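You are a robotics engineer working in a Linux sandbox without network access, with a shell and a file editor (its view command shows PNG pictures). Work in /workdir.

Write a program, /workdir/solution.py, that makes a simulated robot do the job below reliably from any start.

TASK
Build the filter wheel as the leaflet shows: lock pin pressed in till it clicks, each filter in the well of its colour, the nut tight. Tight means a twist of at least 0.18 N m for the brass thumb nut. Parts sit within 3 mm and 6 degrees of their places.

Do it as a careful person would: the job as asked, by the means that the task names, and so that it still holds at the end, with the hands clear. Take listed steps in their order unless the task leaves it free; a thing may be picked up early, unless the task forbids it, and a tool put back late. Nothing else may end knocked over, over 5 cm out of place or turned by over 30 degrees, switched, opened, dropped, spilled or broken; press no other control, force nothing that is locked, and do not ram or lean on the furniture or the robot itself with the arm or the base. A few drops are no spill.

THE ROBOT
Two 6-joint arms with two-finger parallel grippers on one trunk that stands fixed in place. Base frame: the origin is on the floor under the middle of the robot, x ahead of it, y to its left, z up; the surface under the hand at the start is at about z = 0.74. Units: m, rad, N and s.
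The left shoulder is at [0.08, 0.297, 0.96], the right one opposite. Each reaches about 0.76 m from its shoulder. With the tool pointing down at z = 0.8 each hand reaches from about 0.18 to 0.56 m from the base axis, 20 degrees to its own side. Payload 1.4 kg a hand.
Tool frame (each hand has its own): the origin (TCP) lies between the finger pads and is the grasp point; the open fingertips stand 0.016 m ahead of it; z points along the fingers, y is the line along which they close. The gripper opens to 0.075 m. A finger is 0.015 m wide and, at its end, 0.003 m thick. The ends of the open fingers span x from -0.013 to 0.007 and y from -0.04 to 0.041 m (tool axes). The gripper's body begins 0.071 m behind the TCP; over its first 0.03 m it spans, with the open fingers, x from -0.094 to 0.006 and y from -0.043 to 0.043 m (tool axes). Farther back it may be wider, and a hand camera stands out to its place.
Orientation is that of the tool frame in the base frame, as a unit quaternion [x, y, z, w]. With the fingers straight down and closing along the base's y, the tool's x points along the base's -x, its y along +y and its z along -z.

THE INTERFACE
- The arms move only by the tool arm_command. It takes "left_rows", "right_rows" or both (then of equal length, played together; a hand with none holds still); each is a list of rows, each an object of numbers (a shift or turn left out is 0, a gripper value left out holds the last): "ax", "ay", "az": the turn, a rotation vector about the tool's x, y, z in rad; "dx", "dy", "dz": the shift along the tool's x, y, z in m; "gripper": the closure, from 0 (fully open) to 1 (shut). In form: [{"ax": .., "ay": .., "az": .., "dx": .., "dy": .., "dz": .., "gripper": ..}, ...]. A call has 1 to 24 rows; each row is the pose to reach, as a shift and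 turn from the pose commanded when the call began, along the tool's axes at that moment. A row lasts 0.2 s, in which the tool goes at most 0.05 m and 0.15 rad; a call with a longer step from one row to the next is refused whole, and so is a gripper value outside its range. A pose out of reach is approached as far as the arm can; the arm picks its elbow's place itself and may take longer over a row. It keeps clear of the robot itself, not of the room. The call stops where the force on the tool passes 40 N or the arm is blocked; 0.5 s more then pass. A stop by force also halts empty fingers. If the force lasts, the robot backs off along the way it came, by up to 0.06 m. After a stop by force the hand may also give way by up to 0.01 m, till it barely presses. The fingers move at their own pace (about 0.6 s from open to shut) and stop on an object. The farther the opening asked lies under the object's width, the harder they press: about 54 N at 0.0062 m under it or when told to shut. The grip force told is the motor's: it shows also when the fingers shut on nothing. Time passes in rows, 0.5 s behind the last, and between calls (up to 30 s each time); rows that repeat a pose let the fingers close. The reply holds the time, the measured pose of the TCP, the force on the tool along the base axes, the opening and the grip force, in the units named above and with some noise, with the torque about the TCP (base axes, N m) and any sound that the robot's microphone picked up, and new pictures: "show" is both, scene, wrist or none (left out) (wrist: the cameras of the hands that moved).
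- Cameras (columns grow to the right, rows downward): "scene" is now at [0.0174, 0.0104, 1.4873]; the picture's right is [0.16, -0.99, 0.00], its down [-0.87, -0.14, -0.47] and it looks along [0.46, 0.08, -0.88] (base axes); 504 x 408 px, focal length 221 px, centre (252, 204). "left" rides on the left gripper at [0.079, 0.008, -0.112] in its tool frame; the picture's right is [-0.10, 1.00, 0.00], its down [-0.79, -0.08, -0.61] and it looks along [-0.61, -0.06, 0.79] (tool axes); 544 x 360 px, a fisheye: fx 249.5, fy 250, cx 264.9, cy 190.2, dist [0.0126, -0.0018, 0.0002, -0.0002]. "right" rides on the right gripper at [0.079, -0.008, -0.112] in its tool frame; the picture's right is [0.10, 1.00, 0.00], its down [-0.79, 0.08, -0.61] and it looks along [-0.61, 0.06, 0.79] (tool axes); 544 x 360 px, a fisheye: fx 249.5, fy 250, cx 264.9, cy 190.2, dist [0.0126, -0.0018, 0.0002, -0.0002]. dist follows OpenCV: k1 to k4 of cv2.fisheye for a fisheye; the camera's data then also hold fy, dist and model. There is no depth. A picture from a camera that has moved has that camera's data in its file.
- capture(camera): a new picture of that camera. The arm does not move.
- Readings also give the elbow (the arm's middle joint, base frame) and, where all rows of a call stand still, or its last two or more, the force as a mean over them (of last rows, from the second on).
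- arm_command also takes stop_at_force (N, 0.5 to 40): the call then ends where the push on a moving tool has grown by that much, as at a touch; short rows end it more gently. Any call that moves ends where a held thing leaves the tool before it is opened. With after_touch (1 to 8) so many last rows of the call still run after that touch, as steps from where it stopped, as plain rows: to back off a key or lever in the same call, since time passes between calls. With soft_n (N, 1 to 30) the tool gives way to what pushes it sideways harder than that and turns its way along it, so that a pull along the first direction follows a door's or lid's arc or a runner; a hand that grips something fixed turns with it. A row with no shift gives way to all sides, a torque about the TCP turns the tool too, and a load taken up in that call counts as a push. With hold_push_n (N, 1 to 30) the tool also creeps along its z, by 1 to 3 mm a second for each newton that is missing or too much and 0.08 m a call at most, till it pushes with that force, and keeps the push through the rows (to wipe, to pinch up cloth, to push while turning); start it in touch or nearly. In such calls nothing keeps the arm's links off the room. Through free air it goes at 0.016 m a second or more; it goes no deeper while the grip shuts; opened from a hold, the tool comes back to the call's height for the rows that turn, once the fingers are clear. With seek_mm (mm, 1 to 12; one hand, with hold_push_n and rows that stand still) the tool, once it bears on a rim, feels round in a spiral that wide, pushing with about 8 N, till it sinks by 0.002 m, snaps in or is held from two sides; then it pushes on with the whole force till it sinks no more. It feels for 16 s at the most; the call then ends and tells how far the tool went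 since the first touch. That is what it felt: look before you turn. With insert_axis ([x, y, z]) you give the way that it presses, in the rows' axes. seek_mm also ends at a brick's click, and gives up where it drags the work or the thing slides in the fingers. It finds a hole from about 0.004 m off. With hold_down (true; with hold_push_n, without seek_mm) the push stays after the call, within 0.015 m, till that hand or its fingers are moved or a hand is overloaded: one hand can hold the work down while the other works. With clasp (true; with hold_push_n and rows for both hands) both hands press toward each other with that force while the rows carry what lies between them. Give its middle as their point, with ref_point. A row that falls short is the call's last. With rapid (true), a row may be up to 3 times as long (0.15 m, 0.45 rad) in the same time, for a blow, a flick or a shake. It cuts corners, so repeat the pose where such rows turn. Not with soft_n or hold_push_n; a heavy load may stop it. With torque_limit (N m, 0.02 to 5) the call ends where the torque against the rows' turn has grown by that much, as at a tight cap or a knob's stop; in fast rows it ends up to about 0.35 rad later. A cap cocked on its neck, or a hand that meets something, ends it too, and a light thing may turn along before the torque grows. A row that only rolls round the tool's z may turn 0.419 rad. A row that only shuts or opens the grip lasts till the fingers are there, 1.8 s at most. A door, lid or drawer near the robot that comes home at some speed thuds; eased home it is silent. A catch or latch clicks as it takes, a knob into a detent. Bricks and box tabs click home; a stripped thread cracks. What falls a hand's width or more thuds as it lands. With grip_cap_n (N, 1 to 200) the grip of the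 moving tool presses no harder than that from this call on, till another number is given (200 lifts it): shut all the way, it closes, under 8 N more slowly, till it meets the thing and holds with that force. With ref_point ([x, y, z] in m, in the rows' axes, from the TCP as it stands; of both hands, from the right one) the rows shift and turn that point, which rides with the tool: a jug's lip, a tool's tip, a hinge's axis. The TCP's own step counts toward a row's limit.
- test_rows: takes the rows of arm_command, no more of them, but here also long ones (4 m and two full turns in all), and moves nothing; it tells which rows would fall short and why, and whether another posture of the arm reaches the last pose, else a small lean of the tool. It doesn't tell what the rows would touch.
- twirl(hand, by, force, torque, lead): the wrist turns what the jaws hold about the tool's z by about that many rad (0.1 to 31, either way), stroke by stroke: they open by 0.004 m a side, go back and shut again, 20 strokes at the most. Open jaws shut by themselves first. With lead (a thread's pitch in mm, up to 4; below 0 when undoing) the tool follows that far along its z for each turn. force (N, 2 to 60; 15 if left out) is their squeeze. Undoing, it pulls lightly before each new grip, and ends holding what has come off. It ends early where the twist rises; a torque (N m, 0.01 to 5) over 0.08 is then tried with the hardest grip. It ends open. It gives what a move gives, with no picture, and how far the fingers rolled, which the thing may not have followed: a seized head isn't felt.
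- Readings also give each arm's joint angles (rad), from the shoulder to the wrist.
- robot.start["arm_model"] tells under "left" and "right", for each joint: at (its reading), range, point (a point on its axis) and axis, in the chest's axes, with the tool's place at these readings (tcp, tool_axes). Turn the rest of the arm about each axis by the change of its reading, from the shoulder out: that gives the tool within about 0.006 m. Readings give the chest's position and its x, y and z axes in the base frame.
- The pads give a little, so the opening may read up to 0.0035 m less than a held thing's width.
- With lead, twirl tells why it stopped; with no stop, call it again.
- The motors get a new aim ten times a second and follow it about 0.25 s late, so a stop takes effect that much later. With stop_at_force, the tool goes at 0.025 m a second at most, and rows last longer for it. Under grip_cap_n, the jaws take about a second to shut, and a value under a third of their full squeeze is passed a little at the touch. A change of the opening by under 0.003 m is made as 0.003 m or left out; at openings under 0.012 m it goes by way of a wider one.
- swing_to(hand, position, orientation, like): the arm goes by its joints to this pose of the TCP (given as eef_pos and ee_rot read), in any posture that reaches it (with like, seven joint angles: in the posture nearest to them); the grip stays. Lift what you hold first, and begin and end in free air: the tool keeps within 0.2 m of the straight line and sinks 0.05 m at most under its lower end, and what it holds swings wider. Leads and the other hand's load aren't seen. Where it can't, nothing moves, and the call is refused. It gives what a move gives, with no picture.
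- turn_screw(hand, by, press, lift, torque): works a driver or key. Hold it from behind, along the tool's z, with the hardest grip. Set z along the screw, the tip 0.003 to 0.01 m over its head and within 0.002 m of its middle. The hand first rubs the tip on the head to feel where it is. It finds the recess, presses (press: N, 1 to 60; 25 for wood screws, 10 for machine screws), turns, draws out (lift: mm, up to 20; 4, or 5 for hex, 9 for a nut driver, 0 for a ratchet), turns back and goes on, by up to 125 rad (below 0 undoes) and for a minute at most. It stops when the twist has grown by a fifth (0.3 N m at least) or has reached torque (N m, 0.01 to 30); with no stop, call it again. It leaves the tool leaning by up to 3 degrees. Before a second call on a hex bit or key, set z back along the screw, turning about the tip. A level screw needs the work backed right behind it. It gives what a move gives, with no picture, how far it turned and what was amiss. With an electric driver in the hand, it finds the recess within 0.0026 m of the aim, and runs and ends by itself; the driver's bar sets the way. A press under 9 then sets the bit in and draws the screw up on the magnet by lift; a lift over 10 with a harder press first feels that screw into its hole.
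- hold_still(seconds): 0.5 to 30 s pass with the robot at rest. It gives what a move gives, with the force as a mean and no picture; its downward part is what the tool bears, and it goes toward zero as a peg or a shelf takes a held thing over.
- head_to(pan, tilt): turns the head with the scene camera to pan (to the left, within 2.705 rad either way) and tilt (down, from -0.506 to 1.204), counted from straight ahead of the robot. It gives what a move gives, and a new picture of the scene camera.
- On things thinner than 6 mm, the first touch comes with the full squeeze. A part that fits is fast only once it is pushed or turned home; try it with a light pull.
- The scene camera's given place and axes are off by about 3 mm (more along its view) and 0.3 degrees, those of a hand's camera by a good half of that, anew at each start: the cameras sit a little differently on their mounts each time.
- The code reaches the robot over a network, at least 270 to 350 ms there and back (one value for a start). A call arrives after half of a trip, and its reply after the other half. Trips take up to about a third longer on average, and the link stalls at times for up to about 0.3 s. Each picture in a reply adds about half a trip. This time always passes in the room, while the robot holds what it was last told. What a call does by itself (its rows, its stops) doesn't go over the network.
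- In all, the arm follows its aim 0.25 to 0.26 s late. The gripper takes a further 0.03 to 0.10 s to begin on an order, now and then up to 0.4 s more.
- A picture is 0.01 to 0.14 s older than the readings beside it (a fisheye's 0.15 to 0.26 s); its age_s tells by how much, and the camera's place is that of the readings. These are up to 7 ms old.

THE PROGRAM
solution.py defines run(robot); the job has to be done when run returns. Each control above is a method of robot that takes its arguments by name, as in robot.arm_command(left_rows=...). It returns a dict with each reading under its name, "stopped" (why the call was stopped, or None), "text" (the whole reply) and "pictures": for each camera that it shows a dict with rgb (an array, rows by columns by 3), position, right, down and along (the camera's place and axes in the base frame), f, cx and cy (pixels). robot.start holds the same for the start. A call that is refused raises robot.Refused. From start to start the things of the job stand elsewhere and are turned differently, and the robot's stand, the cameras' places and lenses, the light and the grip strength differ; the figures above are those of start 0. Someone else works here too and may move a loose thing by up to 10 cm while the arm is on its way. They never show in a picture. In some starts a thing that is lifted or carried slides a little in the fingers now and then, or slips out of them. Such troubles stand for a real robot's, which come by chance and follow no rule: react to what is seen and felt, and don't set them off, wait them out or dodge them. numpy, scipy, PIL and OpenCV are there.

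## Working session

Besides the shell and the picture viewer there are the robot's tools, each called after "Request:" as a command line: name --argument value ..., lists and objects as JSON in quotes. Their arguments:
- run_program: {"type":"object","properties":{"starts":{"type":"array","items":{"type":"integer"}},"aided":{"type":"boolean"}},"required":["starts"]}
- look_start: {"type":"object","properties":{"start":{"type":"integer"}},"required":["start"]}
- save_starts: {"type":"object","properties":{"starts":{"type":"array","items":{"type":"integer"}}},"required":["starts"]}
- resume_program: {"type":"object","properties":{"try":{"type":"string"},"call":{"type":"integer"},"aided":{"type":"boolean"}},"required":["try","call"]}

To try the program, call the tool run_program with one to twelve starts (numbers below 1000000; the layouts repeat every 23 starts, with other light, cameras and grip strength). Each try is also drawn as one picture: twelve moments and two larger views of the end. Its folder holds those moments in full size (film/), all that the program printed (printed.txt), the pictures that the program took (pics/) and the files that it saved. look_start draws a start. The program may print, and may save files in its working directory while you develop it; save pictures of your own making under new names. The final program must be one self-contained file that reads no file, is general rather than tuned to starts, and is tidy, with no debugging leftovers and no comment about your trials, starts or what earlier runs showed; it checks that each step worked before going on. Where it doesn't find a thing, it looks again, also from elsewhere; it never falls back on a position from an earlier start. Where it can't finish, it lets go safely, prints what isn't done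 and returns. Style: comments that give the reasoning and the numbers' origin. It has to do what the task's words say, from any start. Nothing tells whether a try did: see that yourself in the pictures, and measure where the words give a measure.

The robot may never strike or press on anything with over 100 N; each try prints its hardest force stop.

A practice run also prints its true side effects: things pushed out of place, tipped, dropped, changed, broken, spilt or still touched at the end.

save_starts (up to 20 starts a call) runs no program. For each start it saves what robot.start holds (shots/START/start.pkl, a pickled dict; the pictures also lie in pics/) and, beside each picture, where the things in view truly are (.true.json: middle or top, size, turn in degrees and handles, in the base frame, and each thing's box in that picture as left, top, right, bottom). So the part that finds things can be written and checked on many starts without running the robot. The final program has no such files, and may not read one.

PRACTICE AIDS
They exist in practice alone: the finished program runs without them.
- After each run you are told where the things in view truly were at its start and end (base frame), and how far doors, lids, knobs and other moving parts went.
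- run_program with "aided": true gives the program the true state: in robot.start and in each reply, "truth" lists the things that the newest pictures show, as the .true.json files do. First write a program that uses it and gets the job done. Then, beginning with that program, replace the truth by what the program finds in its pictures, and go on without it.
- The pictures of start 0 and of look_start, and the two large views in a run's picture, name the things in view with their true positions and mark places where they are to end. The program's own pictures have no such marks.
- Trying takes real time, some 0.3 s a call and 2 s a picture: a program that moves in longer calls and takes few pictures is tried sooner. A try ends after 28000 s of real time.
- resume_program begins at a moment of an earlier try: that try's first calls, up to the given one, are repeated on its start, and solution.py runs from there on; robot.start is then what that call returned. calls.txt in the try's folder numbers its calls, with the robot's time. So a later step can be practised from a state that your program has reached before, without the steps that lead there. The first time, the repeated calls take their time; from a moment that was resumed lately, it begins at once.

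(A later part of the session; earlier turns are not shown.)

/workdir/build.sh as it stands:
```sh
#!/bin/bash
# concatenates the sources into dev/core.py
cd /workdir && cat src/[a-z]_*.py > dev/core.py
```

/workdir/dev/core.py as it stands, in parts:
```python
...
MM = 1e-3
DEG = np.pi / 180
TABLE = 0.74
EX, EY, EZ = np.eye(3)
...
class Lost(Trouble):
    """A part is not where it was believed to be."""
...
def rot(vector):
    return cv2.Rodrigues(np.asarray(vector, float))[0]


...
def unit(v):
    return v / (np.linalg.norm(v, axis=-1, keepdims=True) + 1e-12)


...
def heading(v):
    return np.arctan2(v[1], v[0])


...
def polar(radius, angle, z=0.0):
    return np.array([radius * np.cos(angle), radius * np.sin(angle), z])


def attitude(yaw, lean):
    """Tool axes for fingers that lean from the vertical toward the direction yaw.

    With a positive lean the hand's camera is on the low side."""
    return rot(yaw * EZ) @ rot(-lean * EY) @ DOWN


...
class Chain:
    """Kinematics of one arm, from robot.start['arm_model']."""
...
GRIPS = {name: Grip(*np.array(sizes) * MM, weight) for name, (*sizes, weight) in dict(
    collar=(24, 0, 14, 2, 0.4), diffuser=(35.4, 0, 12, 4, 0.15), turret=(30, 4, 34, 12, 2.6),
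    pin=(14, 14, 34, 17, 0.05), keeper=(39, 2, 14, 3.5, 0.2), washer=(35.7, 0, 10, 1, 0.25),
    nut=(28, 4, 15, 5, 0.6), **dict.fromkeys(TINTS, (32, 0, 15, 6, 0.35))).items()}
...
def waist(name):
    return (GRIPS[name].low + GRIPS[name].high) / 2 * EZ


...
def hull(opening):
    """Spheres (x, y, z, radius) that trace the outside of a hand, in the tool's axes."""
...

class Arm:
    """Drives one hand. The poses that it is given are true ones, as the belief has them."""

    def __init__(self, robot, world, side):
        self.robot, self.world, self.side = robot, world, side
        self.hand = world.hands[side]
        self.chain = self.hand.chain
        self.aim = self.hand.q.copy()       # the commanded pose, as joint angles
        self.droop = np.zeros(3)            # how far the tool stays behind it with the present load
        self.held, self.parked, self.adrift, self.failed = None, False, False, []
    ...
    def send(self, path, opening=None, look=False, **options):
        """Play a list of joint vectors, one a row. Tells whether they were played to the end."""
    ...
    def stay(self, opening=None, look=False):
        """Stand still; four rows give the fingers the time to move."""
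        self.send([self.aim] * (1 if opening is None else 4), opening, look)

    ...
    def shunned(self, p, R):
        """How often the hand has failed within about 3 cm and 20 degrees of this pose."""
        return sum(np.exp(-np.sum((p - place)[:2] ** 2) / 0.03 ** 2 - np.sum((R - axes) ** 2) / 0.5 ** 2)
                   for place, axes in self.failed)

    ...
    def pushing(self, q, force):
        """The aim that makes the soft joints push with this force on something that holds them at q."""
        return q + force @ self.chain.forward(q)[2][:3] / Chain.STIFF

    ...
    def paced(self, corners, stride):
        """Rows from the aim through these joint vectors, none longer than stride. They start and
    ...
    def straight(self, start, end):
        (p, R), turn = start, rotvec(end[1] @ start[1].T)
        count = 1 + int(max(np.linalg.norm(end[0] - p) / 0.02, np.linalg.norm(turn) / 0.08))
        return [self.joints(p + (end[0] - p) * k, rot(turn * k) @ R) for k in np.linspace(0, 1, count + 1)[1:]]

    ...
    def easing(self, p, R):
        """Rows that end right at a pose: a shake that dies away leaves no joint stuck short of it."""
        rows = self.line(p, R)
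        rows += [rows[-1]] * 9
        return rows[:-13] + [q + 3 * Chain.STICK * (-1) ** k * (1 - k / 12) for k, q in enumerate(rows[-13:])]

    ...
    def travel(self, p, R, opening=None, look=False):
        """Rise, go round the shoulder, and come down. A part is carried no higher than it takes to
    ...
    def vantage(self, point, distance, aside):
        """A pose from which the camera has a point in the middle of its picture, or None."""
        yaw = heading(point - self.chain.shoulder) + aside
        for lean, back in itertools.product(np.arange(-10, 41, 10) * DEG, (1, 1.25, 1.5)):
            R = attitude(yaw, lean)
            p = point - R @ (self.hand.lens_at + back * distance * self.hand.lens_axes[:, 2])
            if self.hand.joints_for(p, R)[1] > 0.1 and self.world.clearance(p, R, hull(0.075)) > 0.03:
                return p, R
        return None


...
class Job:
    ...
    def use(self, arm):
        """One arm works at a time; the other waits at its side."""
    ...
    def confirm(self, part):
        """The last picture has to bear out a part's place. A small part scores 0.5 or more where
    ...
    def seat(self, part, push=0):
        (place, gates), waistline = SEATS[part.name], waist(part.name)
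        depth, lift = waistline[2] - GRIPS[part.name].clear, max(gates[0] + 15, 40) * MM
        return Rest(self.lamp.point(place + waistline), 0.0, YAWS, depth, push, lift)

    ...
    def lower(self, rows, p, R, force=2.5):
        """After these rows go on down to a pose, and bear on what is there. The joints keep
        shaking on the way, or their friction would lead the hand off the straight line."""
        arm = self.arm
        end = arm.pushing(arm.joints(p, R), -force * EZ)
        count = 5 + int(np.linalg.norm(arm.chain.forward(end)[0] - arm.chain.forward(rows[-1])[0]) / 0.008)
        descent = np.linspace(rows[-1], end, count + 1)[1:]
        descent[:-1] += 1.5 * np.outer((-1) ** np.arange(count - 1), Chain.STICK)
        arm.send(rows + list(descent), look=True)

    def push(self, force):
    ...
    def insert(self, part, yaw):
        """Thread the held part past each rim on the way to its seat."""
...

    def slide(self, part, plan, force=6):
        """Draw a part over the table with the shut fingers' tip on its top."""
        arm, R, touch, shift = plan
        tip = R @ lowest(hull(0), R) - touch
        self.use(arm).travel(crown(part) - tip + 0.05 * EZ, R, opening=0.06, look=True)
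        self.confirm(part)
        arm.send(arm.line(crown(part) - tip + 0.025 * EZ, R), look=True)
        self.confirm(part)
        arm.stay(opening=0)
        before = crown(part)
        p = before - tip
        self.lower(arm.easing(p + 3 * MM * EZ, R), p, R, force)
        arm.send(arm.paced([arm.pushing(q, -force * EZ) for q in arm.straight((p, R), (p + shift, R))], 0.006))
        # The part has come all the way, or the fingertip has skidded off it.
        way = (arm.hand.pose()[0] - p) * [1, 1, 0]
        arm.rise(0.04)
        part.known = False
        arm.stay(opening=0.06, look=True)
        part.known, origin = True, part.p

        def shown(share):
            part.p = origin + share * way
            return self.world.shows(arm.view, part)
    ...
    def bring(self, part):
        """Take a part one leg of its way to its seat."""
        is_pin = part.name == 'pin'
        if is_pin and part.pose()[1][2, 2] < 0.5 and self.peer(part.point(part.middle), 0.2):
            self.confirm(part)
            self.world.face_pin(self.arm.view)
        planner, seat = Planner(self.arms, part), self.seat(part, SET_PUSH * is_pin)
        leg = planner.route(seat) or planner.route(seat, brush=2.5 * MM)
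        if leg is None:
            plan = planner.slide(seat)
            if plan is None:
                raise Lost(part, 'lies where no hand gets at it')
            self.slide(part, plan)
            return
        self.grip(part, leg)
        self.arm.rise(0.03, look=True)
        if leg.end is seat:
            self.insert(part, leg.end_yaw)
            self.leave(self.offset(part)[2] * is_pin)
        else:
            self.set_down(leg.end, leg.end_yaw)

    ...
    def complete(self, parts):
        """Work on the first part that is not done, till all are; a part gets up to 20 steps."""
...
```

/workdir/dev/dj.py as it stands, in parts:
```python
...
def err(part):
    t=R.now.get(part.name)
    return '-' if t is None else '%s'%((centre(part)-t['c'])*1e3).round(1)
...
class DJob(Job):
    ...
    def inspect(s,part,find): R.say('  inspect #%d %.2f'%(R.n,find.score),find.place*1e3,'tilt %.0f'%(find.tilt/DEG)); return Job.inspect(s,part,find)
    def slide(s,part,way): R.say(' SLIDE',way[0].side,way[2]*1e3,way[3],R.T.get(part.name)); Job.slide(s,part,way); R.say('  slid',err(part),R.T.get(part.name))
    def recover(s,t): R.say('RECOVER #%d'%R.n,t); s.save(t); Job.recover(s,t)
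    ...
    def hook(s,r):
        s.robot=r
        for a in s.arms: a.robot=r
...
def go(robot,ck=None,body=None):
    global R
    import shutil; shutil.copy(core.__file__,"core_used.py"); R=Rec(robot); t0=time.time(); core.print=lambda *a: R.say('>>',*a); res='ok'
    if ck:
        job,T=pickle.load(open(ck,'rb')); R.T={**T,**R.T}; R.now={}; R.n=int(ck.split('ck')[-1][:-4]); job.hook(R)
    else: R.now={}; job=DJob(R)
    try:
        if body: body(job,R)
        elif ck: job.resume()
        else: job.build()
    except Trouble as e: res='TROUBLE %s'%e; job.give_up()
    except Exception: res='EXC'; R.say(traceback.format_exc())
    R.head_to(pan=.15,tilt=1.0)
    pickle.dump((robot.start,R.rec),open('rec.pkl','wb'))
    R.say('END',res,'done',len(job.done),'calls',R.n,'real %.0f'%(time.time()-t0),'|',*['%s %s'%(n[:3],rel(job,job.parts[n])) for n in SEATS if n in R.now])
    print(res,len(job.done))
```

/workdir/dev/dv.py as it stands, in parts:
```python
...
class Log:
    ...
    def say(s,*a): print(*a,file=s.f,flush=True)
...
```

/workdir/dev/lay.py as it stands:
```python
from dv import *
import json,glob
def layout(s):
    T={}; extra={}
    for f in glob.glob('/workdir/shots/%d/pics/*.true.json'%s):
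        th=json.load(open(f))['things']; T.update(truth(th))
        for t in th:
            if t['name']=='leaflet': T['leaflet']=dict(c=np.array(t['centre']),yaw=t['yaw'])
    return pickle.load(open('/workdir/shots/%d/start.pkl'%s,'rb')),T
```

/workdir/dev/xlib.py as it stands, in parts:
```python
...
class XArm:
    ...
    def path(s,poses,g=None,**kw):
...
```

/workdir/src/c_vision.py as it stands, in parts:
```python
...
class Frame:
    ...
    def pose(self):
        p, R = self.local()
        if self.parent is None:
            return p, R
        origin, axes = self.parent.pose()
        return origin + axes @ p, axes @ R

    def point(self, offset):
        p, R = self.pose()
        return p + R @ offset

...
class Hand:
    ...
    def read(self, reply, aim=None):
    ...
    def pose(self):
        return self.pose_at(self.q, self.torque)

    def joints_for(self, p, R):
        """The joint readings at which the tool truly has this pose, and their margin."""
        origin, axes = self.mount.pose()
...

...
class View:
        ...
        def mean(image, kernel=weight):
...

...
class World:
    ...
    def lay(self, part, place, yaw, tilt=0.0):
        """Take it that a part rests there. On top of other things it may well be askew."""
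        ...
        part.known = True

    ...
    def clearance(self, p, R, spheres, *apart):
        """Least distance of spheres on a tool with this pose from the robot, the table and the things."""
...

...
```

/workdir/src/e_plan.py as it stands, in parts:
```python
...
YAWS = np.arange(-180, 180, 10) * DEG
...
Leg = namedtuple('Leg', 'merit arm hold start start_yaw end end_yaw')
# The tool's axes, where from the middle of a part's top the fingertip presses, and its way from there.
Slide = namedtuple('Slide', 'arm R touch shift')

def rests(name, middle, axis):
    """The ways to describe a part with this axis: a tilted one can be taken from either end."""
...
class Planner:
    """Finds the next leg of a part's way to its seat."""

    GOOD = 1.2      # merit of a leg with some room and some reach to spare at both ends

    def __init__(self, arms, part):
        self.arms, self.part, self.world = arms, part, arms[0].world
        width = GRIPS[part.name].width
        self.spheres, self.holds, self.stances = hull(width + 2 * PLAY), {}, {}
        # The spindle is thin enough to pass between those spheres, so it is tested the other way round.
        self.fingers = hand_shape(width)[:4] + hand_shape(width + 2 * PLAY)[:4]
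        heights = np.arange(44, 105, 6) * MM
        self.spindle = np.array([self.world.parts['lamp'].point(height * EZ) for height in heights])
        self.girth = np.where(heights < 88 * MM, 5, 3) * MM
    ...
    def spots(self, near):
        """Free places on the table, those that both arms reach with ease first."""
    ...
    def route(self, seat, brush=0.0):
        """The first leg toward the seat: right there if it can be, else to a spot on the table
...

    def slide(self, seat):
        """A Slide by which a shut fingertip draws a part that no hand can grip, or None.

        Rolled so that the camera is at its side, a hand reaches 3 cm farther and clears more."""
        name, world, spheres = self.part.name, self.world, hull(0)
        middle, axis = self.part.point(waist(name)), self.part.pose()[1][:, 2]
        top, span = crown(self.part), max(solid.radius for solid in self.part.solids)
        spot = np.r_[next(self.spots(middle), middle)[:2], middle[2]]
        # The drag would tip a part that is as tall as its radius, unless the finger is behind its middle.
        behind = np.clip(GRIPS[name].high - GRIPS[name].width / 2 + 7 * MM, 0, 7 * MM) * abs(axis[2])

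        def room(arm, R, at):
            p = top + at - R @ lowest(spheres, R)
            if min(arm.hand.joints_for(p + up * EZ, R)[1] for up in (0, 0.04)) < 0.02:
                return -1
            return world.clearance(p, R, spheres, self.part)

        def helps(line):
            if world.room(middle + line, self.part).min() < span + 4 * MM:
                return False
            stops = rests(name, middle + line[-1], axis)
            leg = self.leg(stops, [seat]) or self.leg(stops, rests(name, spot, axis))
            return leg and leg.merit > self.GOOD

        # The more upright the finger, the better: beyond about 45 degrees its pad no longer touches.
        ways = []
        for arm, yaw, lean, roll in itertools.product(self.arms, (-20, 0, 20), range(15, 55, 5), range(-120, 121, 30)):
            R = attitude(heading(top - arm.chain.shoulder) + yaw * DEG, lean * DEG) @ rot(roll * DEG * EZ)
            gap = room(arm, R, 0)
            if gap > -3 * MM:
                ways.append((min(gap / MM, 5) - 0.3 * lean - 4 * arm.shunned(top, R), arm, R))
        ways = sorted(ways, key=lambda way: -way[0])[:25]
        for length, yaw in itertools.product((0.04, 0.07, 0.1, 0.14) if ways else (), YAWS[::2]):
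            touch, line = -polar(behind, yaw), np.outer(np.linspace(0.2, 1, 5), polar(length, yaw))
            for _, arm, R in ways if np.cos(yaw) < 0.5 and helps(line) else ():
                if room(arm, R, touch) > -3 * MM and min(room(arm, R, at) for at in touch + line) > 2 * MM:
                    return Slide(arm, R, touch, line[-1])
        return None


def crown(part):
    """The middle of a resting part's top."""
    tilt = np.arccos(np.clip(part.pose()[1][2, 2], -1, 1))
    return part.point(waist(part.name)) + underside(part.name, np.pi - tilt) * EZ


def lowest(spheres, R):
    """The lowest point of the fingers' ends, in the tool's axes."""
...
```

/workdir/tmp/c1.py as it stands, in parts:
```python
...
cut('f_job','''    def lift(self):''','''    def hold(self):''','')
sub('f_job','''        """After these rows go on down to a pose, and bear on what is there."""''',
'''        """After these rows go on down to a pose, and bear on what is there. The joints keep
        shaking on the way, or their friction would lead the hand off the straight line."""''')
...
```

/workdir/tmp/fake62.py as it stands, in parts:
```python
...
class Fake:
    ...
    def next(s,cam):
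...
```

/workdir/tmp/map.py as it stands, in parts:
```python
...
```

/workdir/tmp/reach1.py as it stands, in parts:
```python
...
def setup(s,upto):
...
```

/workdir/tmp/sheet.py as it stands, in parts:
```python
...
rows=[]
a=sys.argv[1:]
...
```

```bash
cd /workdir && cat > tmp/van.py <<'E'
import sys; sys.path.insert(0,'/workdir/tmp')
from reach1 import *
job,T=setup(14,'blue'); W=job.world; W.lay(W.parts['leaflet'],np.array([.755,-.02,0]),0)
for x in np.arange(.8,.25,-.04):
    print('%.2f'%x,' '.join(''.join(a.side[0] if a.vantage(np.array([x,y,.748]),.218,0) else '.' for a in job.arms) for y in np.arange(.6,-.5,-.04)))
E
python tmp/van.py; cat runs/050_start83/printed.txt; python tmp/sheet.py 050_start83 255 330; ls runs/050_start83/pics/*.png | tail -42 | xargs -n1 basename | tr '\n' ' '
```

```text
0.80 .. .. .. l. l. l. l. l. l. l. l. l. l. .. .. .. .. .. .. .r .r .r .r .r .r .r .r .r
0.76 l. l. l. l. l. l. l. l. l. l. l. l. l. .. .. .. .. .. .. .r .r .r .r .r .r .r .r .r
0.72 l. l. l. l. l. l. l. l. l. l. l. l. l. l. .. .. .. .r .r .r .r .r .r .r .r .r .r .r
0.68 l. l. l. l. l. l. l. l. l. l. l. l. l. l. l. .. .. .. .r .r .r .r .r .r .r .r .r .r
0.64 l. l. l. l. l. l. l. l. l. l. l. l. l. l. l. .. .. .r .r .r .r .r .r .r .r .r .r .r
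0.60 l. l. l. l. l. l. l. l. l. l. l. l. l. l. l. lr .r .r .r .r .r .r .r .r .r .r .r .r
0.56 l. l. l. l. l. l. l. l. l. l. l. l. l. lr lr lr lr lr .r .r .r .r .r .r .r .r .r .r
0.52 l. l. l. l. l. l. l. l. l. l. l. l. lr lr lr lr lr lr lr .r lr .r .r .r .r .r .r .r
0.48 l. l. l. l. l. l. l. lr lr lr lr lr lr lr lr lr lr lr lr lr lr lr .r .r .r .r .r .r
0.44 l. l. l. l. l. l. lr lr lr lr lr lr lr lr lr lr lr lr lr lr lr lr lr .r lr .r .r .r
0.40 l. l. l. l. l. l. lr lr lr lr lr lr lr lr lr lr lr lr lr lr lr lr lr lr lr .r .r .r
0.36 l. l. l. l. l. lr lr lr lr lr lr lr lr lr lr lr lr lr lr lr lr lr lr lr lr lr .r .r
0.32 l. l. l. l. l. l. l. l. l. lr lr lr lr lr lr lr lr lr lr lr lr lr .r lr .r .r .r .r
0.28 l. l. l. l. l. l. l. l. l. l. l. l. l. lr lr lr lr lr .r .r .r .r .r .r .r .r .r .r
The pin has clicked, under a push of 29 N.
Setback: the blue is not where it was
Setback: the blue lies where no hand gets at it
Setback: the blue lies where no hand gets at it
Setback: the blue lies where no hand gets at it
Setback: the blue lies where no hand gets at it
Setback: the blue lies where no hand gets at it
Setback: the blue is nowhere to be seen
Setback: the blue does not come between the fingers
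Setback: the blue is nowhere to be seen
Stopped: the blue is nowhere to be seen. Not done: blue, green, yellow, orange, red, keeper, washer, nut
335_left.png 336_left.png 339_left.png 343_left.png 345_left.png 348_left.png 351_scene.png 352_left.png 354_left.png 356_left.png 357_left.png 358_left.png 359_left.png 363_right.png 368_left.png 370_right.png 371_right.png 372_right.png 374_right.png 376_right.png 379_right.png 381_scene.png 384_left.png 385_left.png 386_left.png 389_left.png 391_left.png 393_scene.png 394_left.png 396_left.png 398_left.png 399_left.png 400_left.png 401_left.png 405_right.png 410_left.png 412_right.png 413_right.png 414_right.png 416_right.png 418_right.png 420_right.png 
```

```bash
cd /workdir && cat > tmp/e16.py <<'E'
import sys; sys.path.insert(0,'/workdir/tmp'); from ed import *
s=open('/workdir/src/e_plan.py').read()
a=s.index('    def slide(self, seat):'); b=s.index('def crown(part):')
s=s[:a]+'''    def slide(self, seat):
        """A Slide by which the shut fingers move a part to where a hand can grip it, or None.

        They push it from behind if they get there. Else a fingertip on its top draws it, which may
        skid. Rolled so that the camera is at its side, a hand reaches 3 cm farther and clears more."""
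        name, world, spheres = self.part.name, self.world, hull(0)
        middle, axis = self.part.point(waist(name)), self.part.pose()[1][:, 2]
        top, span = crown(self.part), max(solid.radius for solid in self.part.solids)
        spot = np.r_[next(self.spots(middle), middle)[:2], middle[2]]

        def room(arm, R, at):
            p = top + at - R @ lowest(spheres, R)
            if min(arm.hand.joints_for(p + up * EZ, R)[1] for up in (0, 0.04)) < 0.02:
                return -1
            return world.clearance(p, R, spheres, self.part)

        def helps(line):
            if world.room(middle + line, self.part).min() < span + 4 * MM:
                return False
            stops = rests(name, middle + line[-1], axis)
            leg = self.leg(stops, [seat]) or self.leg(stops, rests(name, spot, axis))
            return leg and leg.merit > self.GOOD

        def push(arm, R, line):
            # The fingers stay 5 mm over the table: friction there would hold the soft arm back.
            way, depth = unit(line[-1]), top[2] - world.table.pose()[0][2] - 5 * MM
            across, points = np.cross(EZ, way), (spheres[:, :3] - lowest(spheres, R)) @ R.T
            ahead, aside = (points[points[:, 2] < depth] @ direction for direction in (way, across))
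            face = aside[ahead > ahead.max() - 2 * MM]      # a round part would slip off a corner
            touch = -way * (span + ahead.max() + 7 * MM) - across * (face.min() + face.max()) / 2 - depth * EZ
            line = line + 7 * MM * way
            if np.ptp(face) > 9 * MM and all(room(arm, R, at) > 4 * MM for at in [touch, *(touch + line)]):
                return Slide(arm, R, touch, 0, line[-1])

        def draw(arm, R, line):
            # It would tip a part that is as tall as its radius, unless the finger is behind its middle.
            behind = np.clip(GRIPS[name].high - GRIPS[name].width / 2 + 7 * MM, 0, 7 * MM) * abs(axis[2])
            touch = -behind * unit(line[-1])
            if room(arm, R, touch) > -3 * MM and all(room(arm, R, at) > 2 * MM for at in touch + line):
                return Slide(arm, R, touch, 6, line[-1])

        # The more upright the finger, the better: beyond about 45 degrees its pad no longer touches.
        ways = []
        for arm, yaw, lean, roll in itertools.product(self.arms, (-20, 0, 20), range(15, 55, 5), range(-120, 121, 30)):
            R = attitude(heading(top - arm.chain.shoulder) + yaw * DEG, lean * DEG) @ rot(roll * DEG * EZ)
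            gap = room(arm, R, 0)
            if gap > -3 * MM:
                ways.append((min(gap / MM, 5) - 0.3 * lean - 4 * arm.shunned(top, R), arm, R))
        ways.sort(key=lambda way: -way[0])
        for move, length, yaw in itertools.product((push, draw), (0.04, 0.07, 0.1, 0.14), YAWS[::2]):
            line = np.outer(np.linspace(0.2, 1, 5), polar(length, yaw))
            if ways and np.cos(yaw) < 0.5 and helps(line):
                plan = next(filter(None, (move(arm, R, line) for _, arm, R in ways)), None)
                if plan:
                    return plan
        return None


'''+s[b:]
s=s.replace('''# The tool's axes, where from the middle of a part's top the fingertip presses, and its way from there.
Slide = namedtuple('Slide', 'arm R touch shift')''','''# The tool's axes, where from the middle of a part's top the fingertip comes down, how hard it
# presses there, and its way from there.
Slide = namedtuple('Slide', 'arm R touch force shift')''')
open('/workdir/src/e_plan.py','w').write(s)
sub('f_job','''    def slide(self, part, plan, force=6):
        """Draw a part over the table with the shut fingers' tip on its top."""
        arm, R, touch, shift = plan
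        tip = R @ lowest(hull(0), R) - touch
        self.use(arm).travel(crown(part) - tip + 0.05 * EZ, R, opening=0.06, look=True)
        self.confirm(part)
        arm.send(arm.line(crown(part) - tip + 0.025 * EZ, R), look=True)
        self.confirm(part)
        arm.stay(opening=0)
        before = crown(part)
        p = before - tip
        self.lower(arm.easing(p + 3 * MM * EZ, R), p, R, force)
        arm.send(arm.paced([arm.pushing(q, -force * EZ) for q in arm.straight((p, R), (p + shift, R))], 0.006))
        # The part has come all the way, or the fingertip has skidded off it.
''','''    def slide(self, part, plan):
        """Move a part over the table with the shut fingers."""
        arm, R, touch, force, shift = plan
        tip = R @ lowest(hull(0), R) - touch * [1, 1, 0]
        self.use(arm).travel(crown(part) - tip + 0.05 * EZ, R, opening=0.06, look=True)
        self.confirm(part)
        arm.send(arm.line(crown(part) - tip + 0.025 * EZ, R), look=True)
        self.confirm(part)
        arm.stay(opening=0)
        before = crown(part)
        p = before - tip + touch[2] * EZ
        self.lower(arm.easing(p + (3 * MM - touch[2]) * EZ, R), p, R, force)
        stroke = [arm.pushing(q, -force * EZ) for q in arm.straight((p, R), (p + shift, R))]
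        arm.send(shaken(arm.paced(stroke, 0.006)))
        # The part has come all the way, or the fingers have left it behind somewhere.
''')
sub('f_job','''        """After these rows go on down to a pose, and bear on what is there. The joints keep
        shaking on the way, or their friction would lead the hand off the straight line."""
''','''        """After these rows go on down to a pose, and bear on what is there."""
''')
sub('f_job','''        descent = np.linspace(rows[-1], end, count + 1)[1:]
        descent[:-1] += 1.5 * np.outer((-1) ** np.arange(count - 1), Chain.STICK)
        arm.send(rows + list(descent), look=True)
''','''        arm.send(rows + shaken(np.linspace(rows[-1], end, count + 1)[1:]), look=True)
''')
sub('d_arm','''class Arm:
''','''def shaken(rows):
    """Keep the joints shaking on a way, or their friction would lead the hand off it."""
    return [q + 1.5 * Chain.STICK * (-1) ** k for k, q in enumerate(rows[:-1])] + [rows[-1]]


class Arm:
''')
sub('f_job','''        if leg is None:
            plan = planner.slide(seat)
            if plan is None:
                raise Lost(part, 'lies where no hand gets at it')
            self.slide(part, plan)
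            return
''','''        plan = planner.slide(seat) if leg is None or leg.merit < planner.POOR else None
        if plan and (leg is None or not plan.force):
            self.slide(part, plan)
            return
        if leg is None:
            raise Lost(part, 'lies where no hand gets at it')
''')
sub('e_plan','''    GOOD = 1.2      # merit of a leg with some room and some reach to spare at both ends
''','''    GOOD = 1.2      # merit of a leg with some room and some reach to spare at both ends
    POOR = 0.8      # and of one with hardly any at one end
''')
sub('d_arm','''        for lean, back in itertools.product(np.arange(-10, 41, 10) * DEG, (1, 1.25, 1.5)):
''','''        ways = itertools.product(np.arange(-10, 41, 10) * DEG, (1, 1.25, 1.5, 1.75, 2, 2.5))
        for lean, back in sorted(ways, key=lambda way: max(way[1], 1.5)):
''')
E
python tmp/e16.py && ./build.sh && python tmp/van.py | head -8
cat > tmp/sl3.py <<'E'
import sys; sys.path.insert(0,'/workdir/tmp')
from map import *
def show(job,n):
    b=job.parts[n]; P=Planner(job.arms,b); seat=job.seat(b); t=time.time(); leg=P.route(seat) or P.route(seat,brush=2.5*MM); t1=time.time()
    plan=P.slide(seat) if leg is None or leg.merit<P.POOR else None; o=''
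    if plan:
        z=plan.R[:,2]; h=heading(z); roll=heading((attitude(h,np.arccos(-z[2])).T@plan.R)[:,0])
        o='%s lean %.0f yaw %.0f roll %.0f touch %s F %d shift %s margin %.2f'%(plan.arm.side,np.arccos(-z[2])/DEG,h/DEG,roll/DEG,(plan.touch*1e3).round(),plan.force,(plan.shift*1e3).round(),plan.arm.hand.joints_for(crown(b)+plan.touch-plan.R@lowest(hull(0),plan.R),plan.R)[1])
    print(n,b.pose()[0][:2]*1e3,'leg',leg and '%.2f'%leg.merit,o,'%.0fs %.0fs'%(t1-t,time.time()-t1),flush=True); return plan
if __name__=='__main__':
    job,T=setup(3,'washer'); show(job,'washer')
    job,T=setup(14,'blue'); W=job.world; W.lay(W.parts['leaflet'],np.array([.755,-.02,0]),0)
    for x,y,tilt,yaw in((671,-1,0,0),(671,10,0,0),(671,21,0,0),(671,35,0,0),(671,50,0,0),(650,0,0,0),(630,0,0,0),(700,0,0,0),(671,10,90,0),(671,10,90,90)):
        W.lay(job.parts['blue'],np.array([x,y,0])*MM,yaw*DEG,tilt*DEG); show(job,'blue')
E
OMP_NUM_THREADS=1 python tmp/sl3.py
```

```text
0.80 l. l. l. l. l. lr l. l. lr lr lr lr lr lr lr lr lr lr lr lr lr lr lr .r .r .r .r .r
0.76 l. l. l. l. lr l. l. lr lr lr lr lr lr lr lr lr lr lr lr lr lr lr lr lr .r .r .r .r
0.72 l. l. l. lr lr l. lr lr lr lr lr lr lr lr lr lr lr lr lr lr lr lr lr lr lr .r .r .r
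0.68 l. l. lr lr lr lr lr lr lr lr lr lr lr lr lr lr lr lr lr lr lr lr lr lr lr lr .r lr
0.64 l. l. lr lr lr lr lr lr lr lr lr lr lr lr lr lr lr lr lr lr lr lr lr lr lr lr lr lr
0.60 l. lr lr lr lr lr lr lr lr lr lr lr lr lr lr lr lr lr lr lr lr lr lr lr lr lr lr lr
0.56 lr lr lr lr lr lr lr lr lr lr lr lr lr lr lr lr lr lr lr lr lr lr lr lr lr lr lr lr
0.52 lr lr lr lr lr lr lr lr lr lr lr lr lr lr lr lr lr lr lr lr lr lr lr lr lr lr lr lr
washer [ 757. -159.] leg None right lean 45 yaw -9 roll 90 touch [ 0.  0. -0.] F 6 shift [-40.  -0.   0.] margin 0.04 2s 24s
blue [671.  -1.] leg None left lean 40 yaw -26 roll -90 touch [-1. -6. -0.] F 6 shift [ 7. 39.  0.] margin 0.07 2s 15s
blue [671.  10.] leg 0.89  20s 0s
blue [671.  21.] leg 1.25  1s 0s
blue [671.  35.] leg 1.42  1s 0s
blue [671.  50.] leg 1.55  1s 0s
blue [650.   0.] leg 1.04  20s 0s
blue [630.   0.] leg None left lean 25 yaw -28 roll -120 touch [-1. -6. -0.] F 6 shift [12. 69.  0.] margin 0.02 2s 5s
blue [700.   0.] leg None left lean 45 yaw -5 roll -90 touch [ 3. -5. -0.] F 6 shift [-20.  35.   0.] margin 0.04 2s 23s
blue [678.5  10. ] leg None  1s 2s
blue [671.   17.5] leg None  1s 2s
```

```bash
cd /workdir && cat > tmp/sl4.py <<'E'
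import sys; sys.path.insert(0,'/workdir/tmp')
from map import *
job,T=setup(14,'blue'); W=job.world; W.lay(W.parts['leaflet'],np.array([.755,-.02,0]),0); b=job.parts['blue']; spheres=hull(0); top=crown(b); span=.016
for arm in job.arms:
  for dyaw,lean,roll in itertools.product((-20,0,20),range(30,61,5),range(-120,121,30)):
    R=attitude(heading(top-arm.chain.shoulder)+dyaw*DEG,lean*DEG)@rot(roll*DEG*EZ)
    for yaw in (60,70,80,90,100,110,120):
        way=polar(1,yaw*DEG); depth=top[2]-TABLE-.005
        across, points = np.cross(EZ, way), (spheres[:, :3] - lowest(spheres, R)) @ R.T
        ahead, aside = (points[points[:, 2] < depth] @ direction for direction in (way, across))
        face = aside[ahead > ahead.max() - 2 * MM]
        touch = -way * (span + ahead.max() + 7 * MM) - across * (face.min() + face.max()) / 2 - depth * EZ
        p=top+touch-R@lowest(spheres,R); m=min(arm.hand.joints_for(p+up*EZ,R)[1] for up in(0,.04))
        c=[W.clearance(p+k*way,R,spheres,b) for k in(0,.025,.047)]
        if m>0 and np.ptp(face)>.006 and min(c)>-.004: print(arm.side,dyaw,lean,roll,'dir',yaw,'face %.0f margin %.2f'%(np.ptp(face)*1e3,m),np.round(np.array(c)*1e3))
E
python tmp/sl4.py
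```

```text
right -20 35 90 dir 80 face 7 margin 0.16 [ 0. -1.  1.]
right -20 35 90 dir 90 face 11 margin 0.10 [ 3. -0. -0.]
right -20 35 90 dir 100 face 11 margin 0.06 [ 5. -0. -3.]
right 0 30 120 dir 80 face 7 margin 0.06 [-1. -1.  1.]
right 0 30 120 dir 90 face 10 margin 0.01 [ 4. -1. -1.]
right 20 30 -90 dir 60 face 7 margin 0.01 [-1. -2.  2.]
right 20 45 120 dir 100 face 7 margin 0.11 [-2. -3. -3.]
right 20 45 120 dir 110 face 7 margin 0.07 [-2. -3. -4.]
```

```bash
cd /workdir && cat > tmp/sl4.py <<'E'
import sys; sys.path.insert(0,'/workdir/tmp')
from map import *
for upto,h in (('blue',.009),('collar',.005),('collar',.009)):
 print(upto,h)
 job,T=setup(14,upto); W=job.world; W.lay(W.parts['leaflet'],np.array([.755,-.02,0]),0); b=job.parts['blue']; spheres=hull(0); top=crown(b); span=.016
 for arm in job.arms:
  for dyaw,lean,roll in itertools.product((-30,-20,-10,0,10,20,30),range(30,56,5),range(-120,121,30)):
    R=attitude(heading(top-arm.chain.shoulder)+dyaw*DEG,lean*DEG)@rot(roll*DEG*EZ); best=[]
    for yaw in (60,70,80,90,100,110,120):
        way=polar(1,yaw*DEG); depth=top[2]-TABLE-h
        across, points = np.cross(EZ, way), (spheres[:, :3] - lowest(spheres, R)) @ R.T
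        ahead, aside = (points[points[:, 2] < depth] @ direction for direction in (way, across))
        face = aside[ahead > ahead.max() - 2 * MM]
        touch = -way * (span + ahead.max() + 6 * MM) - across * (face.min() + face.max()) / 2 - depth * EZ
        p=top+touch-R@lowest(spheres,R); m=min(arm.hand.joints_for(p+up*EZ,R)[1] for up in(0,.03))
        if m>0 and np.ptp(face)>.004:
            c=[W.clearance(p+k*way,R,spheres,b) for k in(0,.025,.047)]
            if min(c)>0: best.append((min(c),'dir %d face %.0f margin %.2f %s'%(yaw,np.ptp(face)*1e3,m,np.round(np.array(c)*1e3))))
    if best: print(' ',arm.side,dyaw,lean,roll,*[x[1] for x in sorted(best)[-2:]])
E
python tmp/sl4.py
```

```text
blue 0.009
  left -30 45 60 dir 60 face 11 margin 0.12 [2. 2. 6.]
  right -20 35 90 dir 90 face 7 margin 0.12 [5. 1. 2.] dir 80 face 7 margin 0.16 [4. 2. 4.]
  right -10 35 90 dir 90 face 7 margin 0.08 [9. 6. 3.] dir 80 face 4 margin 0.13 [9. 6. 6.]
  right 0 30 120 dir 90 face 7 margin 0.02 [3. 3. 3.]
  right 10 35 120 dir 70 face 5 margin 0.15 [4. 1. 5.] dir 90 face 7 margin 0.07 [5. 1. 1.]
  right 10 40 -60 dir 60 face 9 margin 0.17 [2. 3. 8.]
  right 20 40 -60 dir 60 face 9 margin 0.18 [6. 7. 9.] dir 70 face 9 margin 0.15 [6. 7. 9.]
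  right 20 40 120 dir 80 face 5 margin 0.08 [3. 6. 8.] dir 90 face 5 margin 0.04 [5. 5. 5.]
  right 20 45 -60 dir 70 face 9 margin 0.33 [2. 1. 2.] dir 60 face 9 margin 0.35 [2. 2. 5.]
  right 20 45 120 dir 100 face 4 margin 0.10 [2. 1. 1.] dir 90 face 4 margin 0.14 [1. 1. 1.]
  right 30 40 -60 dir 70 face 9 margin 0.10 [6. 9. 9.] dir 80 face 9 margin 0.07 [6. 9. 9.]
  right 30 45 -60 dir 70 face 9 margin 0.27 [2. 3. 6.] dir 80 face 9 margin 0.24 [2. 3. 4.]
collar 0.005
  left -30 45 60 dir 60 face 9 margin 0.06 [5. 5. 5.]
  left -30 50 60 dir 60 face 9 margin 0.20 [2. 2. 5.]
  left -20 45 60 dir 60 face 17 margin 0.12 [5. 5. 5.] dir 70 face 9 margin 0.04 [5. 5. 5.]
  left -20 50 60 dir 70 face 9 margin 0.20 [2. 2. 2.]
  left -10 45 60 dir 60 face 8 margin 0.14 [3. 5. 5.] dir 70 face 17 margin 0.06 [5. 5. 5.]
  left 0 45 60 dir 70 face 8 margin 0.02 [3. 5. 5.]
  left 10 45 -60 dir 70 face 7 margin 0.10 [4. 5. 2.] dir 60 face 7 margin 0.14 [4. 5. 5.]
  left 20 45 -60 dir 80 face 7 margin 0.04 [3. 5. 5.] dir 90 face 7 margin 0.01 [5. 5. 5.]
  right -30 35 90 dir 80 face 11 margin 0.06 [2. 2. 2.] dir 90 face 11 margin 0.07 [2. 2. 2.]
  right -30 40 60 dir 100 face 11 margin 0.01 [5. 5. 5.] dir 90 face 8 margin 0.06 [5. 5. 5.]
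  right -30 45 60 dir 100 face 17 margin 0.15 [5. 5. 5.] dir 90 face 8 margin 0.23 [5. 5. 5.]
  right -20 35 90 dir 100 face 11 margin 0.06 [5. 5. 5.] dir 90 face 11 margin 0.10 [5. 5. 5.]
  right -20 40 60 dir 100 face 8 margin 0.05 [5. 5. 5.]
  right -20 40 90 dir 100 face 11 margin 0.24 [5. 5. 3.] dir 90 face 11 margin 0.26 [5. 5. 5.]
  right -20 45 -60 dir 80 face 7 margin 0.02 [4. 5. 5.]
  right -20 45 60 dir 110 face 17 margin 0.14 [5. 5. 4.] dir 120 face 15 margin 0.09 [5. 5. 4.]
  right -10 35 -90 dir 60 face 8 margin 0.01 [2. 2. 2.]
  right -10 35 90 dir 80 face 4 margin 0.13 [5. 5. 5.] dir 90 face 7 margin 0.08 [5. 5. 5.]
  right -10 40 -60 dir 70 face 5 margin 0.03 [5. 5. 5.] dir 80 face 5 margin 0.01 [5. 5. 5.]
  right -10 40 90 dir 80 face 4 margin 0.31 [5. 5. 5.] dir 90 face 6 margin 0.26 [5. 5. 5.]
  right -10 45 -60 dir 110 face 7 margin 0.04 [5. 5. 4.] dir 90 face 7 margin 0.12 [5. 5. 5.]
  right -10 45 60 dir 120 face 17 margin 0.07 [5. 5. 5.] dir 110 face 8 margin 0.16 [5. 5. 5.]
  right -10 45 90 dir 120 face 6 margin 0.19 [2. 2. 2.] dir 90 face 6 margin 0.42 [2. 2. 2.]
  right 0 35 -90 dir 70 face 8 margin 0.08 [2. 2. 2.] dir 80 face 8 margin 0.05 [2. 2. 2.]
  right 0 35 90 dir 90 face 4 margin 0.00 [5. 5. 5.]
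  right 0 40 -60 dir 80 face 5 margin 0.09 [5. 5. 5.] dir 90 face 5 margin 0.06 [5. 5. 5.]
  right 0 40 90 dir 120 face 11 margin 0.03 [5. 5. 5.] dir 90 face 4 margin 0.18 [5. 5. 5.]
  right 0 45 -60 dir 110 face 7 margin 0.13 [5. 5. 4.] dir 100 face 7 margin 0.17 [5. 5. 5.]
  right 0 45 90 dir 110 face 17 margin 0.19 [2. 2. 2.] dir 120 face 17 margin 0.15 [2. 2. 2.]
  right 10 35 -90 dir 80 face 8 margin 0.10 [2. 2. 2.] dir 90 face 8 margin 0.06 [2. 2. 2.]
  right 10 35 120 dir 80 face 5 margin 0.12 [1. 0. 1.] dir 90 face 7 margin 0.07 [1. 1. 1.]
  right 10 40 -60 dir 80 face 5 margin 0.13 [5. 5. 5.] dir 90 face 5 margin 0.09 [5. 5. 5.]
  right 10 45 -60 dir 110 face 7 margin 0.16 [5. 5. 5.] dir 120 face 7 margin 0.12 [5. 5. 5.]
  right 10 45 90 dir 110 face 6 margin 0.10 [2. 2. 2.] dir 120 face 17 margin 0.01 [5. 2. 2.]
  right 20 30 -90 dir 60 face 7 margin 0.01 [3. 5. 5.]
  right 20 35 -90 dir 100 face 8 margin 0.01 [2. 2. 2.] dir 90 face 8 margin 0.05 [2. 2. 2.]
  right 20 40 -60 dir 80 face 5 margin 0.12 [5. 5. 5.] dir 90 face 5 margin 0.08 [5. 5. 5.]
  right 20 40 120 dir 80 face 5 margin 0.07 [1. 5. 5.] dir 90 face 5 margin 0.04 [5. 5. 5.]
  right 20 45 -60 dir 120 face 7 margin 0.10 [5. 5. 5.]
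  right 20 50 -60 dir 120 face 7 margin 0.25 [2. 2. 2.]
  right 30 40 -60 dir 90 face 5 margin 0.01 [5. 5. 5.]
  right 30 45 -60 dir 60 face 15 margin 0.30 [5. 5. 5.]
  right 30 50 -60 dir 60 face 15 margin 0.44 [2. 2. 2.]
  right 30 50 -30 dir 70 face 8 margin 0.23 [5. 1. 3.] dir 60 face 9 margin 0.26 [5. 1. 5.]
collar 0.009
  left -30 45 60 dir 60 face 11 margin 0.12 [9. 9. 9.]
  left -30 50 60 dir 60 face 11 margin 0.27 [6. 6. 6.]
  left -20 35 90 dir 60 face 6 margin 0.03 [2. 6. 6.]
  left -20 45 60 dir 60 face 11 margin 0.15 [8. 9. 9.] dir 70 face 11 margin 0.11 [9. 9. 9.]
  left -10 45 60 dir 70 face 11 margin 0.08 [8. 9. 9.] dir 80 face 11 margin 0.04 [9. 9. 9.]
  left 0 45 60 dir 70 face 4 margin 0.04 [4. 8. 9.]
  right -30 35 90 dir 80 face 7 margin 0.06 [6. 6. 6.] dir 90 face 7 margin 0.07 [6. 6. 6.]
  right -30 40 60 dir 100 face 11 margin 0.01 [9. 9. 9.] dir 90 face 4 margin 0.08 [9. 9. 9.]
  right -30 45 60 dir 110 face 11 margin 0.13 [9. 8. 8.] dir 90 face 4 margin 0.25 [8. 8. 8.]
  right -20 35 90 dir 80 face 7 margin 0.16 [6. 8. 9.] dir 90 face 7 margin 0.12 [7. 7. 7.]
  right -20 40 60 dir 100 face 4 margin 0.06 [9. 9. 9.]
  right -20 40 90 dir 100 face 11 margin 0.24 [9. 7. 3.] dir 90 face 11 margin 0.26 [7. 7. 7.]
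  right -20 45 60 dir 110 face 11 margin 0.17 [9. 9. 8.] dir 120 face 11 margin 0.13 [9. 9. 8.]
  right -20 45 90 dir 100 face 11 margin 0.27 [2. 2. 1.] dir 90 face 11 margin 0.27 [2. 2. 2.]
  right -10 35 90 dir 80 face 4 margin 0.13 [9. 9. 9.] dir 90 face 7 margin 0.08 [9. 9. 9.]
  right -10 40 90 dir 80 face 4 margin 0.31 [9. 9. 9.] dir 90 face 6 margin 0.26 [9. 9. 9.]
  right -10 45 60 dir 110 face 4 margin 0.17 [6. 9. 8.] dir 120 face 11 margin 0.10 [9. 9. 8.]
  right -10 45 90 dir 100 face 11 margin 0.36 [6. 6. 6.] dir 90 face 6 margin 0.42 [6. 6. 6.]
  right 0 30 120 dir 90 face 7 margin 0.02 [3. 3. 3.]
  right 0 40 90 dir 120 face 11 margin 0.03 [9. 9. 9.] dir 90 face 4 margin 0.18 [9. 9. 9.]
  right 0 45 90 dir 110 face 11 margin 0.23 [6. 6. 6.] dir 120 face 11 margin 0.19 [6. 6. 6.]
  right 10 35 120 dir 70 face 5 margin 0.15 [4. 1. 5.] dir 90 face 7 margin 0.07 [5. 1. 1.]
  right 10 40 -60 dir 60 face 9 margin 0.17 [9. 9. 9.]
  right 10 45 -60 dir 60 face 9 margin 0.36 [8. 9. 9.]
  right 10 45 90 dir 110 face 6 margin 0.10 [6. 6. 6.] dir 120 face 11 margin 0.04 [6. 6. 6.]
  right 20 30 -90 dir 60 face 7 margin 0.01 [7. 9. 9.]
  right 20 35 -90 dir 60 face 13 margin 0.19 [4. 6. 6.]
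  right 20 40 -60 dir 60 face 9 margin 0.18 [9. 9. 9.] dir 70 face 9 margin 0.15 [9. 9. 9.]
  right 20 40 120 dir 80 face 5 margin 0.08 [3. 6. 8.] dir 90 face 5 margin 0.04 [5. 5. 5.]
  right 20 45 -60 dir 60 face 9 margin 0.35 [8. 9. 9.] dir 70 face 9 margin 0.33 [9. 9. 9.]
  right 20 45 120 dir 100 face 4 margin 0.10 [2. 1. 1.] dir 90 face 4 margin 0.14 [1. 1. 1.]
  right 20 50 -60 dir 70 face 10 margin 0.48 [6. 6. 6.] dir 80 face 9 margin 0.45 [6. 6. 6.]
  right 30 35 -90 dir 60 face 14 margin 0.00 [4. 6. 6.]
  right 30 40 -60 dir 70 face 9 margin 0.10 [9. 9. 9.] dir 80 face 9 margin 0.07 [9. 9. 9.]
  right 30 45 -60 dir 70 face 9 margin 0.27 [9. 9. 9.] dir 80 face 9 margin 0.24 [9. 9. 9.]
  right 30 50 -60 dir 80 face 10 margin 0.38 [6. 6. 6.] dir 90 face 9 margin 0.35 [6. 6. 6.]
```

```bash
cd /workdir && cat > tmp/e17.py <<'E'
s=open('/workdir/src/e_plan.py').read()
a=s.index('    def slide(self, seat):'); b=s.index('def crown(part):')
s=s[:a]+'''    def slide(self, seat):
        """A Slide by which the shut fingers move a part to where a hand can grip it, or None.

        They push it from behind if they get there. Else a fingertip on its top draws it, which may
        skid. Rolled so that the camera is at its side, a hand reaches 3 cm farther and clears more."""
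        name, world, spheres = self.part.name, self.world, hull(0)
        middle, axis = self.part.point(waist(name)), self.part.pose()[1][:, 2]
        top, span = crown(self.part), max(solid.radius for solid in self.part.solids)
        spot = np.r_[next(self.spots(middle), middle)[:2], middle[2]]

        def room(arm, R, at):
            p = top + at - R @ lowest(spheres, R)
            reach = 0.1 * min(arm.hand.joints_for(p + up * EZ, R)[1] for up in (0, 0.04))
            return min(reach, world.clearance(p, R, spheres, self.part)) if reach > 2 * MM else -1

        def helps(shift):
            if world.room(np.linspace(middle, middle + shift, 6)[1:], self.part).min() < span + 4 * MM:
                return False
            stops = rests(name, middle + shift, axis)
            leg = self.leg(stops, [seat]) or self.leg(stops, rests(name, spot, axis))
            return leg and leg.merit > self.GOOD

        def push(arm, R, shift):
            # The fingers stay off the table: friction there would hold the soft arm back.
            way, depth = unit(shift), (top[2] - world.table.pose()[0][2]) / 2
            points = (spheres[:, :3] - lowest(spheres, R)) @ R.T
            points = points[points[:, 2] < depth] * [1, 1, 0]
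            front = points[points @ way > np.max(points @ way) - 2 * MM].mean(0)
            radius = GRIPS[name].width / 2 if abs(axis[2]) > 0.9 else self.part.span
            return Slide(arm, R, -front - (radius + 7 * MM) * way - depth * EZ, 0, shift + 7 * MM * way)

        def draw(arm, R, shift):
            # It would tip a part that is as tall as its radius, unless the finger is behind its middle.
            behind = np.clip(GRIPS[name].high - GRIPS[name].width / 2 + 7 * MM, 0, 7 * MM) * abs(axis[2])
            return Slide(arm, R, -behind * unit(shift), 6, shift)

        def merit(plan):
            arm, R, touch, force, shift = plan
            least = min(room(arm, R, touch + share * shift) for share in np.linspace(0, 1, 5))
            # The more upright a drawing finger, the better: beyond about 45 degrees its pad no longer touches.
            lean = np.arccos(-R[2, 2]) / DEG if force else 0
            return min(least / MM, 7) - 0.3 * lean - 4 * arm.shunned(top, R) if least > 2 * MM else -np.inf

        ways = [(arm, attitude(heading(top - arm.chain.shoulder) + yaw * DEG, lean * DEG) @ rot(roll * DEG * EZ))
                for arm, yaw, lean, roll
                in itertools.product(self.arms, range(-30, 31, 10), range(15, 55, 5), range(-120, 121, 30))]
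        ways = [way for way in ways if room(*way, 0) > 0]
        for length in (0.04, 0.07, 0.1, 0.14) if ways else ():
            shifts = filter(helps, (polar(length, yaw) for yaw in YAWS[::2] if np.cos(yaw) < 0.6))
            plans = [move(*way, shift) for shift in shifts for way in ways for move in (push, draw)]
            best = max(plans, key=merit, default=None)
            if best and np.isfinite(merit(best)):
                return best
        return None


'''+s[b:]
open('/workdir/src/e_plan.py','w').write(s)
E
python tmp/e17.py && ./build.sh && sed -i 's/plan=P.slide(seat) if leg is None or leg.merit<P.POOR else None/plan=P.slide(seat) if leg is None or leg.merit<1.1 else None/' tmp/sl3.py && OMP_NUM_THREADS=1 python tmp/sl3.py
```

```text
washer [ 757. -159.] leg None right lean 50 yaw -19 roll 90 touch [ 0.  0. -0.] F 6 shift [-40.  -0.   0.] margin 0.10 2s 10s
blue [671.  -1.] leg None right lean 45 yaw 36 roll 90 touch [  3. -24.  -8.] F 0 shift [-8. 46.  0.] margin 0.15 2s 12s
blue [671.  10.] leg 0.89 left lean 50 yaw -55 roll 30 touch [ -3. -28.  -8.] F 0 shift [ 8. 46.  0.] margin 0.03 20s 13s
blue [671.  21.] leg 1.25  1s 0s
blue [671.  35.] leg 1.42  1s 0s
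blue [671.  50.] leg 1.55  1s 0s
blue [650.   0.] leg 1.04 left lean 35 yaw -17 roll -90 touch [-1. -6. -0.] F 6 shift [ 7. 39.  0.] margin 0.16 19s 9s
blue [630.   0.] leg None left lean 30 yaw -18 roll -90 touch [-3. -5. -0.] F 6 shift [20. 35.  0.] margin 0.16 2s 5s
blue [700.   0.] leg None left lean 45 yaw -5 roll -90 touch [ 3. -5. -0.] F 6 shift [-20.  35.   0.] margin 0.04 2s 11s
blue [678.5  10. ] leg None  1s 3s
blue [671.   17.5] leg None  1s 2s
```

```bash
cd /workdir && python - <<'E'
s=open('dev/dj.py').read()
s=s.replace("way[0].side,way[2]*1e3,way[3],R.T.get(part.name))","way[0].side,way[2]*1e3,way[3],way[4]*1e3,'lean %.0f'%(np.arccos(-way[1][2,2])/DEG),R.T.get(part.name,{}).get('c',0)*1e3)")
s=s.replace("R.say('  slid',err(part),R.T.get(part.name))","R.say('  slid',err(part),R.T[part.name]['c']*1e3,R.T[part.name]['tilt'])")
s=s.replace("R.n=int(ck.split('ck')[-1][:-4]); job.hook(R)","R.n=int(ck.split('ck')[-1][:-4]); job.hook(R); job.turret=job.parts['turret']")
open('dev/dj.py','w').write(s)
E
cat > solution.py <<'E'
import sys; sys.path.insert(0,'/workdir/dev')
from dj import *
def body(job,R):
    job.complete([job.parts['blue']])
def run(robot): go(robot,ck='/workdir/runs/039_start37/ck211.pkl',body=body)
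E
```

```text
(no output)
```

Request:
resume_program --try "039_start37" --call 211 --aided true

```text
start 37: the program ran to its end; ended at 786 s after 1 calls; force stops 0; side effects: none; picture: runs/057_start37/film.png
truly, at the start (base frame, m): filter viewer lamp middle [0.51, -0.012, 0.792], turned -90.0 degrees; opal diffuser middle [0.438, 0.138, 0.746], turned 25.0 degrees; brass collar middle [0.52, 0.453, 0.747], turned 11.0 degrees; filter turret middle [0.582, 0.254, 0.757], turned 69.0 degrees; red filter cell middle [0.581, -0.202, 0.748], turned 17.0 degrees; orange filter cell middle [0.638, -0.063, 0.748], turned 95.0 degrees; yellow filter cell middle [0.522, -0.241, 0.748], turned 42.0 degrees; green filter cell middle [0.607, -0.34, 0.748], turned -158.0 degrees; blue filter cell middle [0.671, -0.001, 0.748], turned -174.0 degrees; purple filter cell middle [0.38, -0.087, 0.748], turned -174.0 degrees; keeper ring middle [0.416, -0.232, 0.747], turned -94.0 degrees; thick washer middle [0.382, -0.324, 0.745], turned 46.0 degrees; brass thumb nut middle [0.548, -0.316, 0.747], turned 57.0 degrees; lock pin middle [0.446, 0.434, 0.747], turned -130.0 degrees; pin holder middle [0.425, 0.325, 0.75], turned -90.0 degrees
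truly, at the end (base frame, m): filter viewer lamp middle [0.51, -0.012, 0.792], turned -90.0 degrees; filter turret middle [0.51, -0.02, 0.809], turned -90.0 degrees; red filter cell middle [0.581, -0.202, 0.748], turned 17.0 degrees; orange filter cell middle [0.638, -0.063, 0.748], turned 95.0 degrees; yellow filter cell middle [0.522, -0.241, 0.748], turned 42.0 degrees; green filter cell middle [0.607, -0.34, 0.748], turned -158.0 degrees; blue filter cell middle [0.671, -0.001, 0.748], turned -174.0 degrees; purple filter cell middle [0.483, 0.035, 0.804], turned -154.0 degrees; keeper ring middle [0.416, -0.232, 0.747], turned -94.0 degrees; thick washer middle [0.382, -0.324, 0.745], turned 46.0 degrees; brass thumb nut middle [0.548, -0.316, 0.747], turned 57.0 degrees; lock pin middle [0.51, -0.098, 0.798], turned -67.0 degrees; leaflet middle [0.84, -0.054, 0.873], turned -102.0 degrees
EXC 5
```

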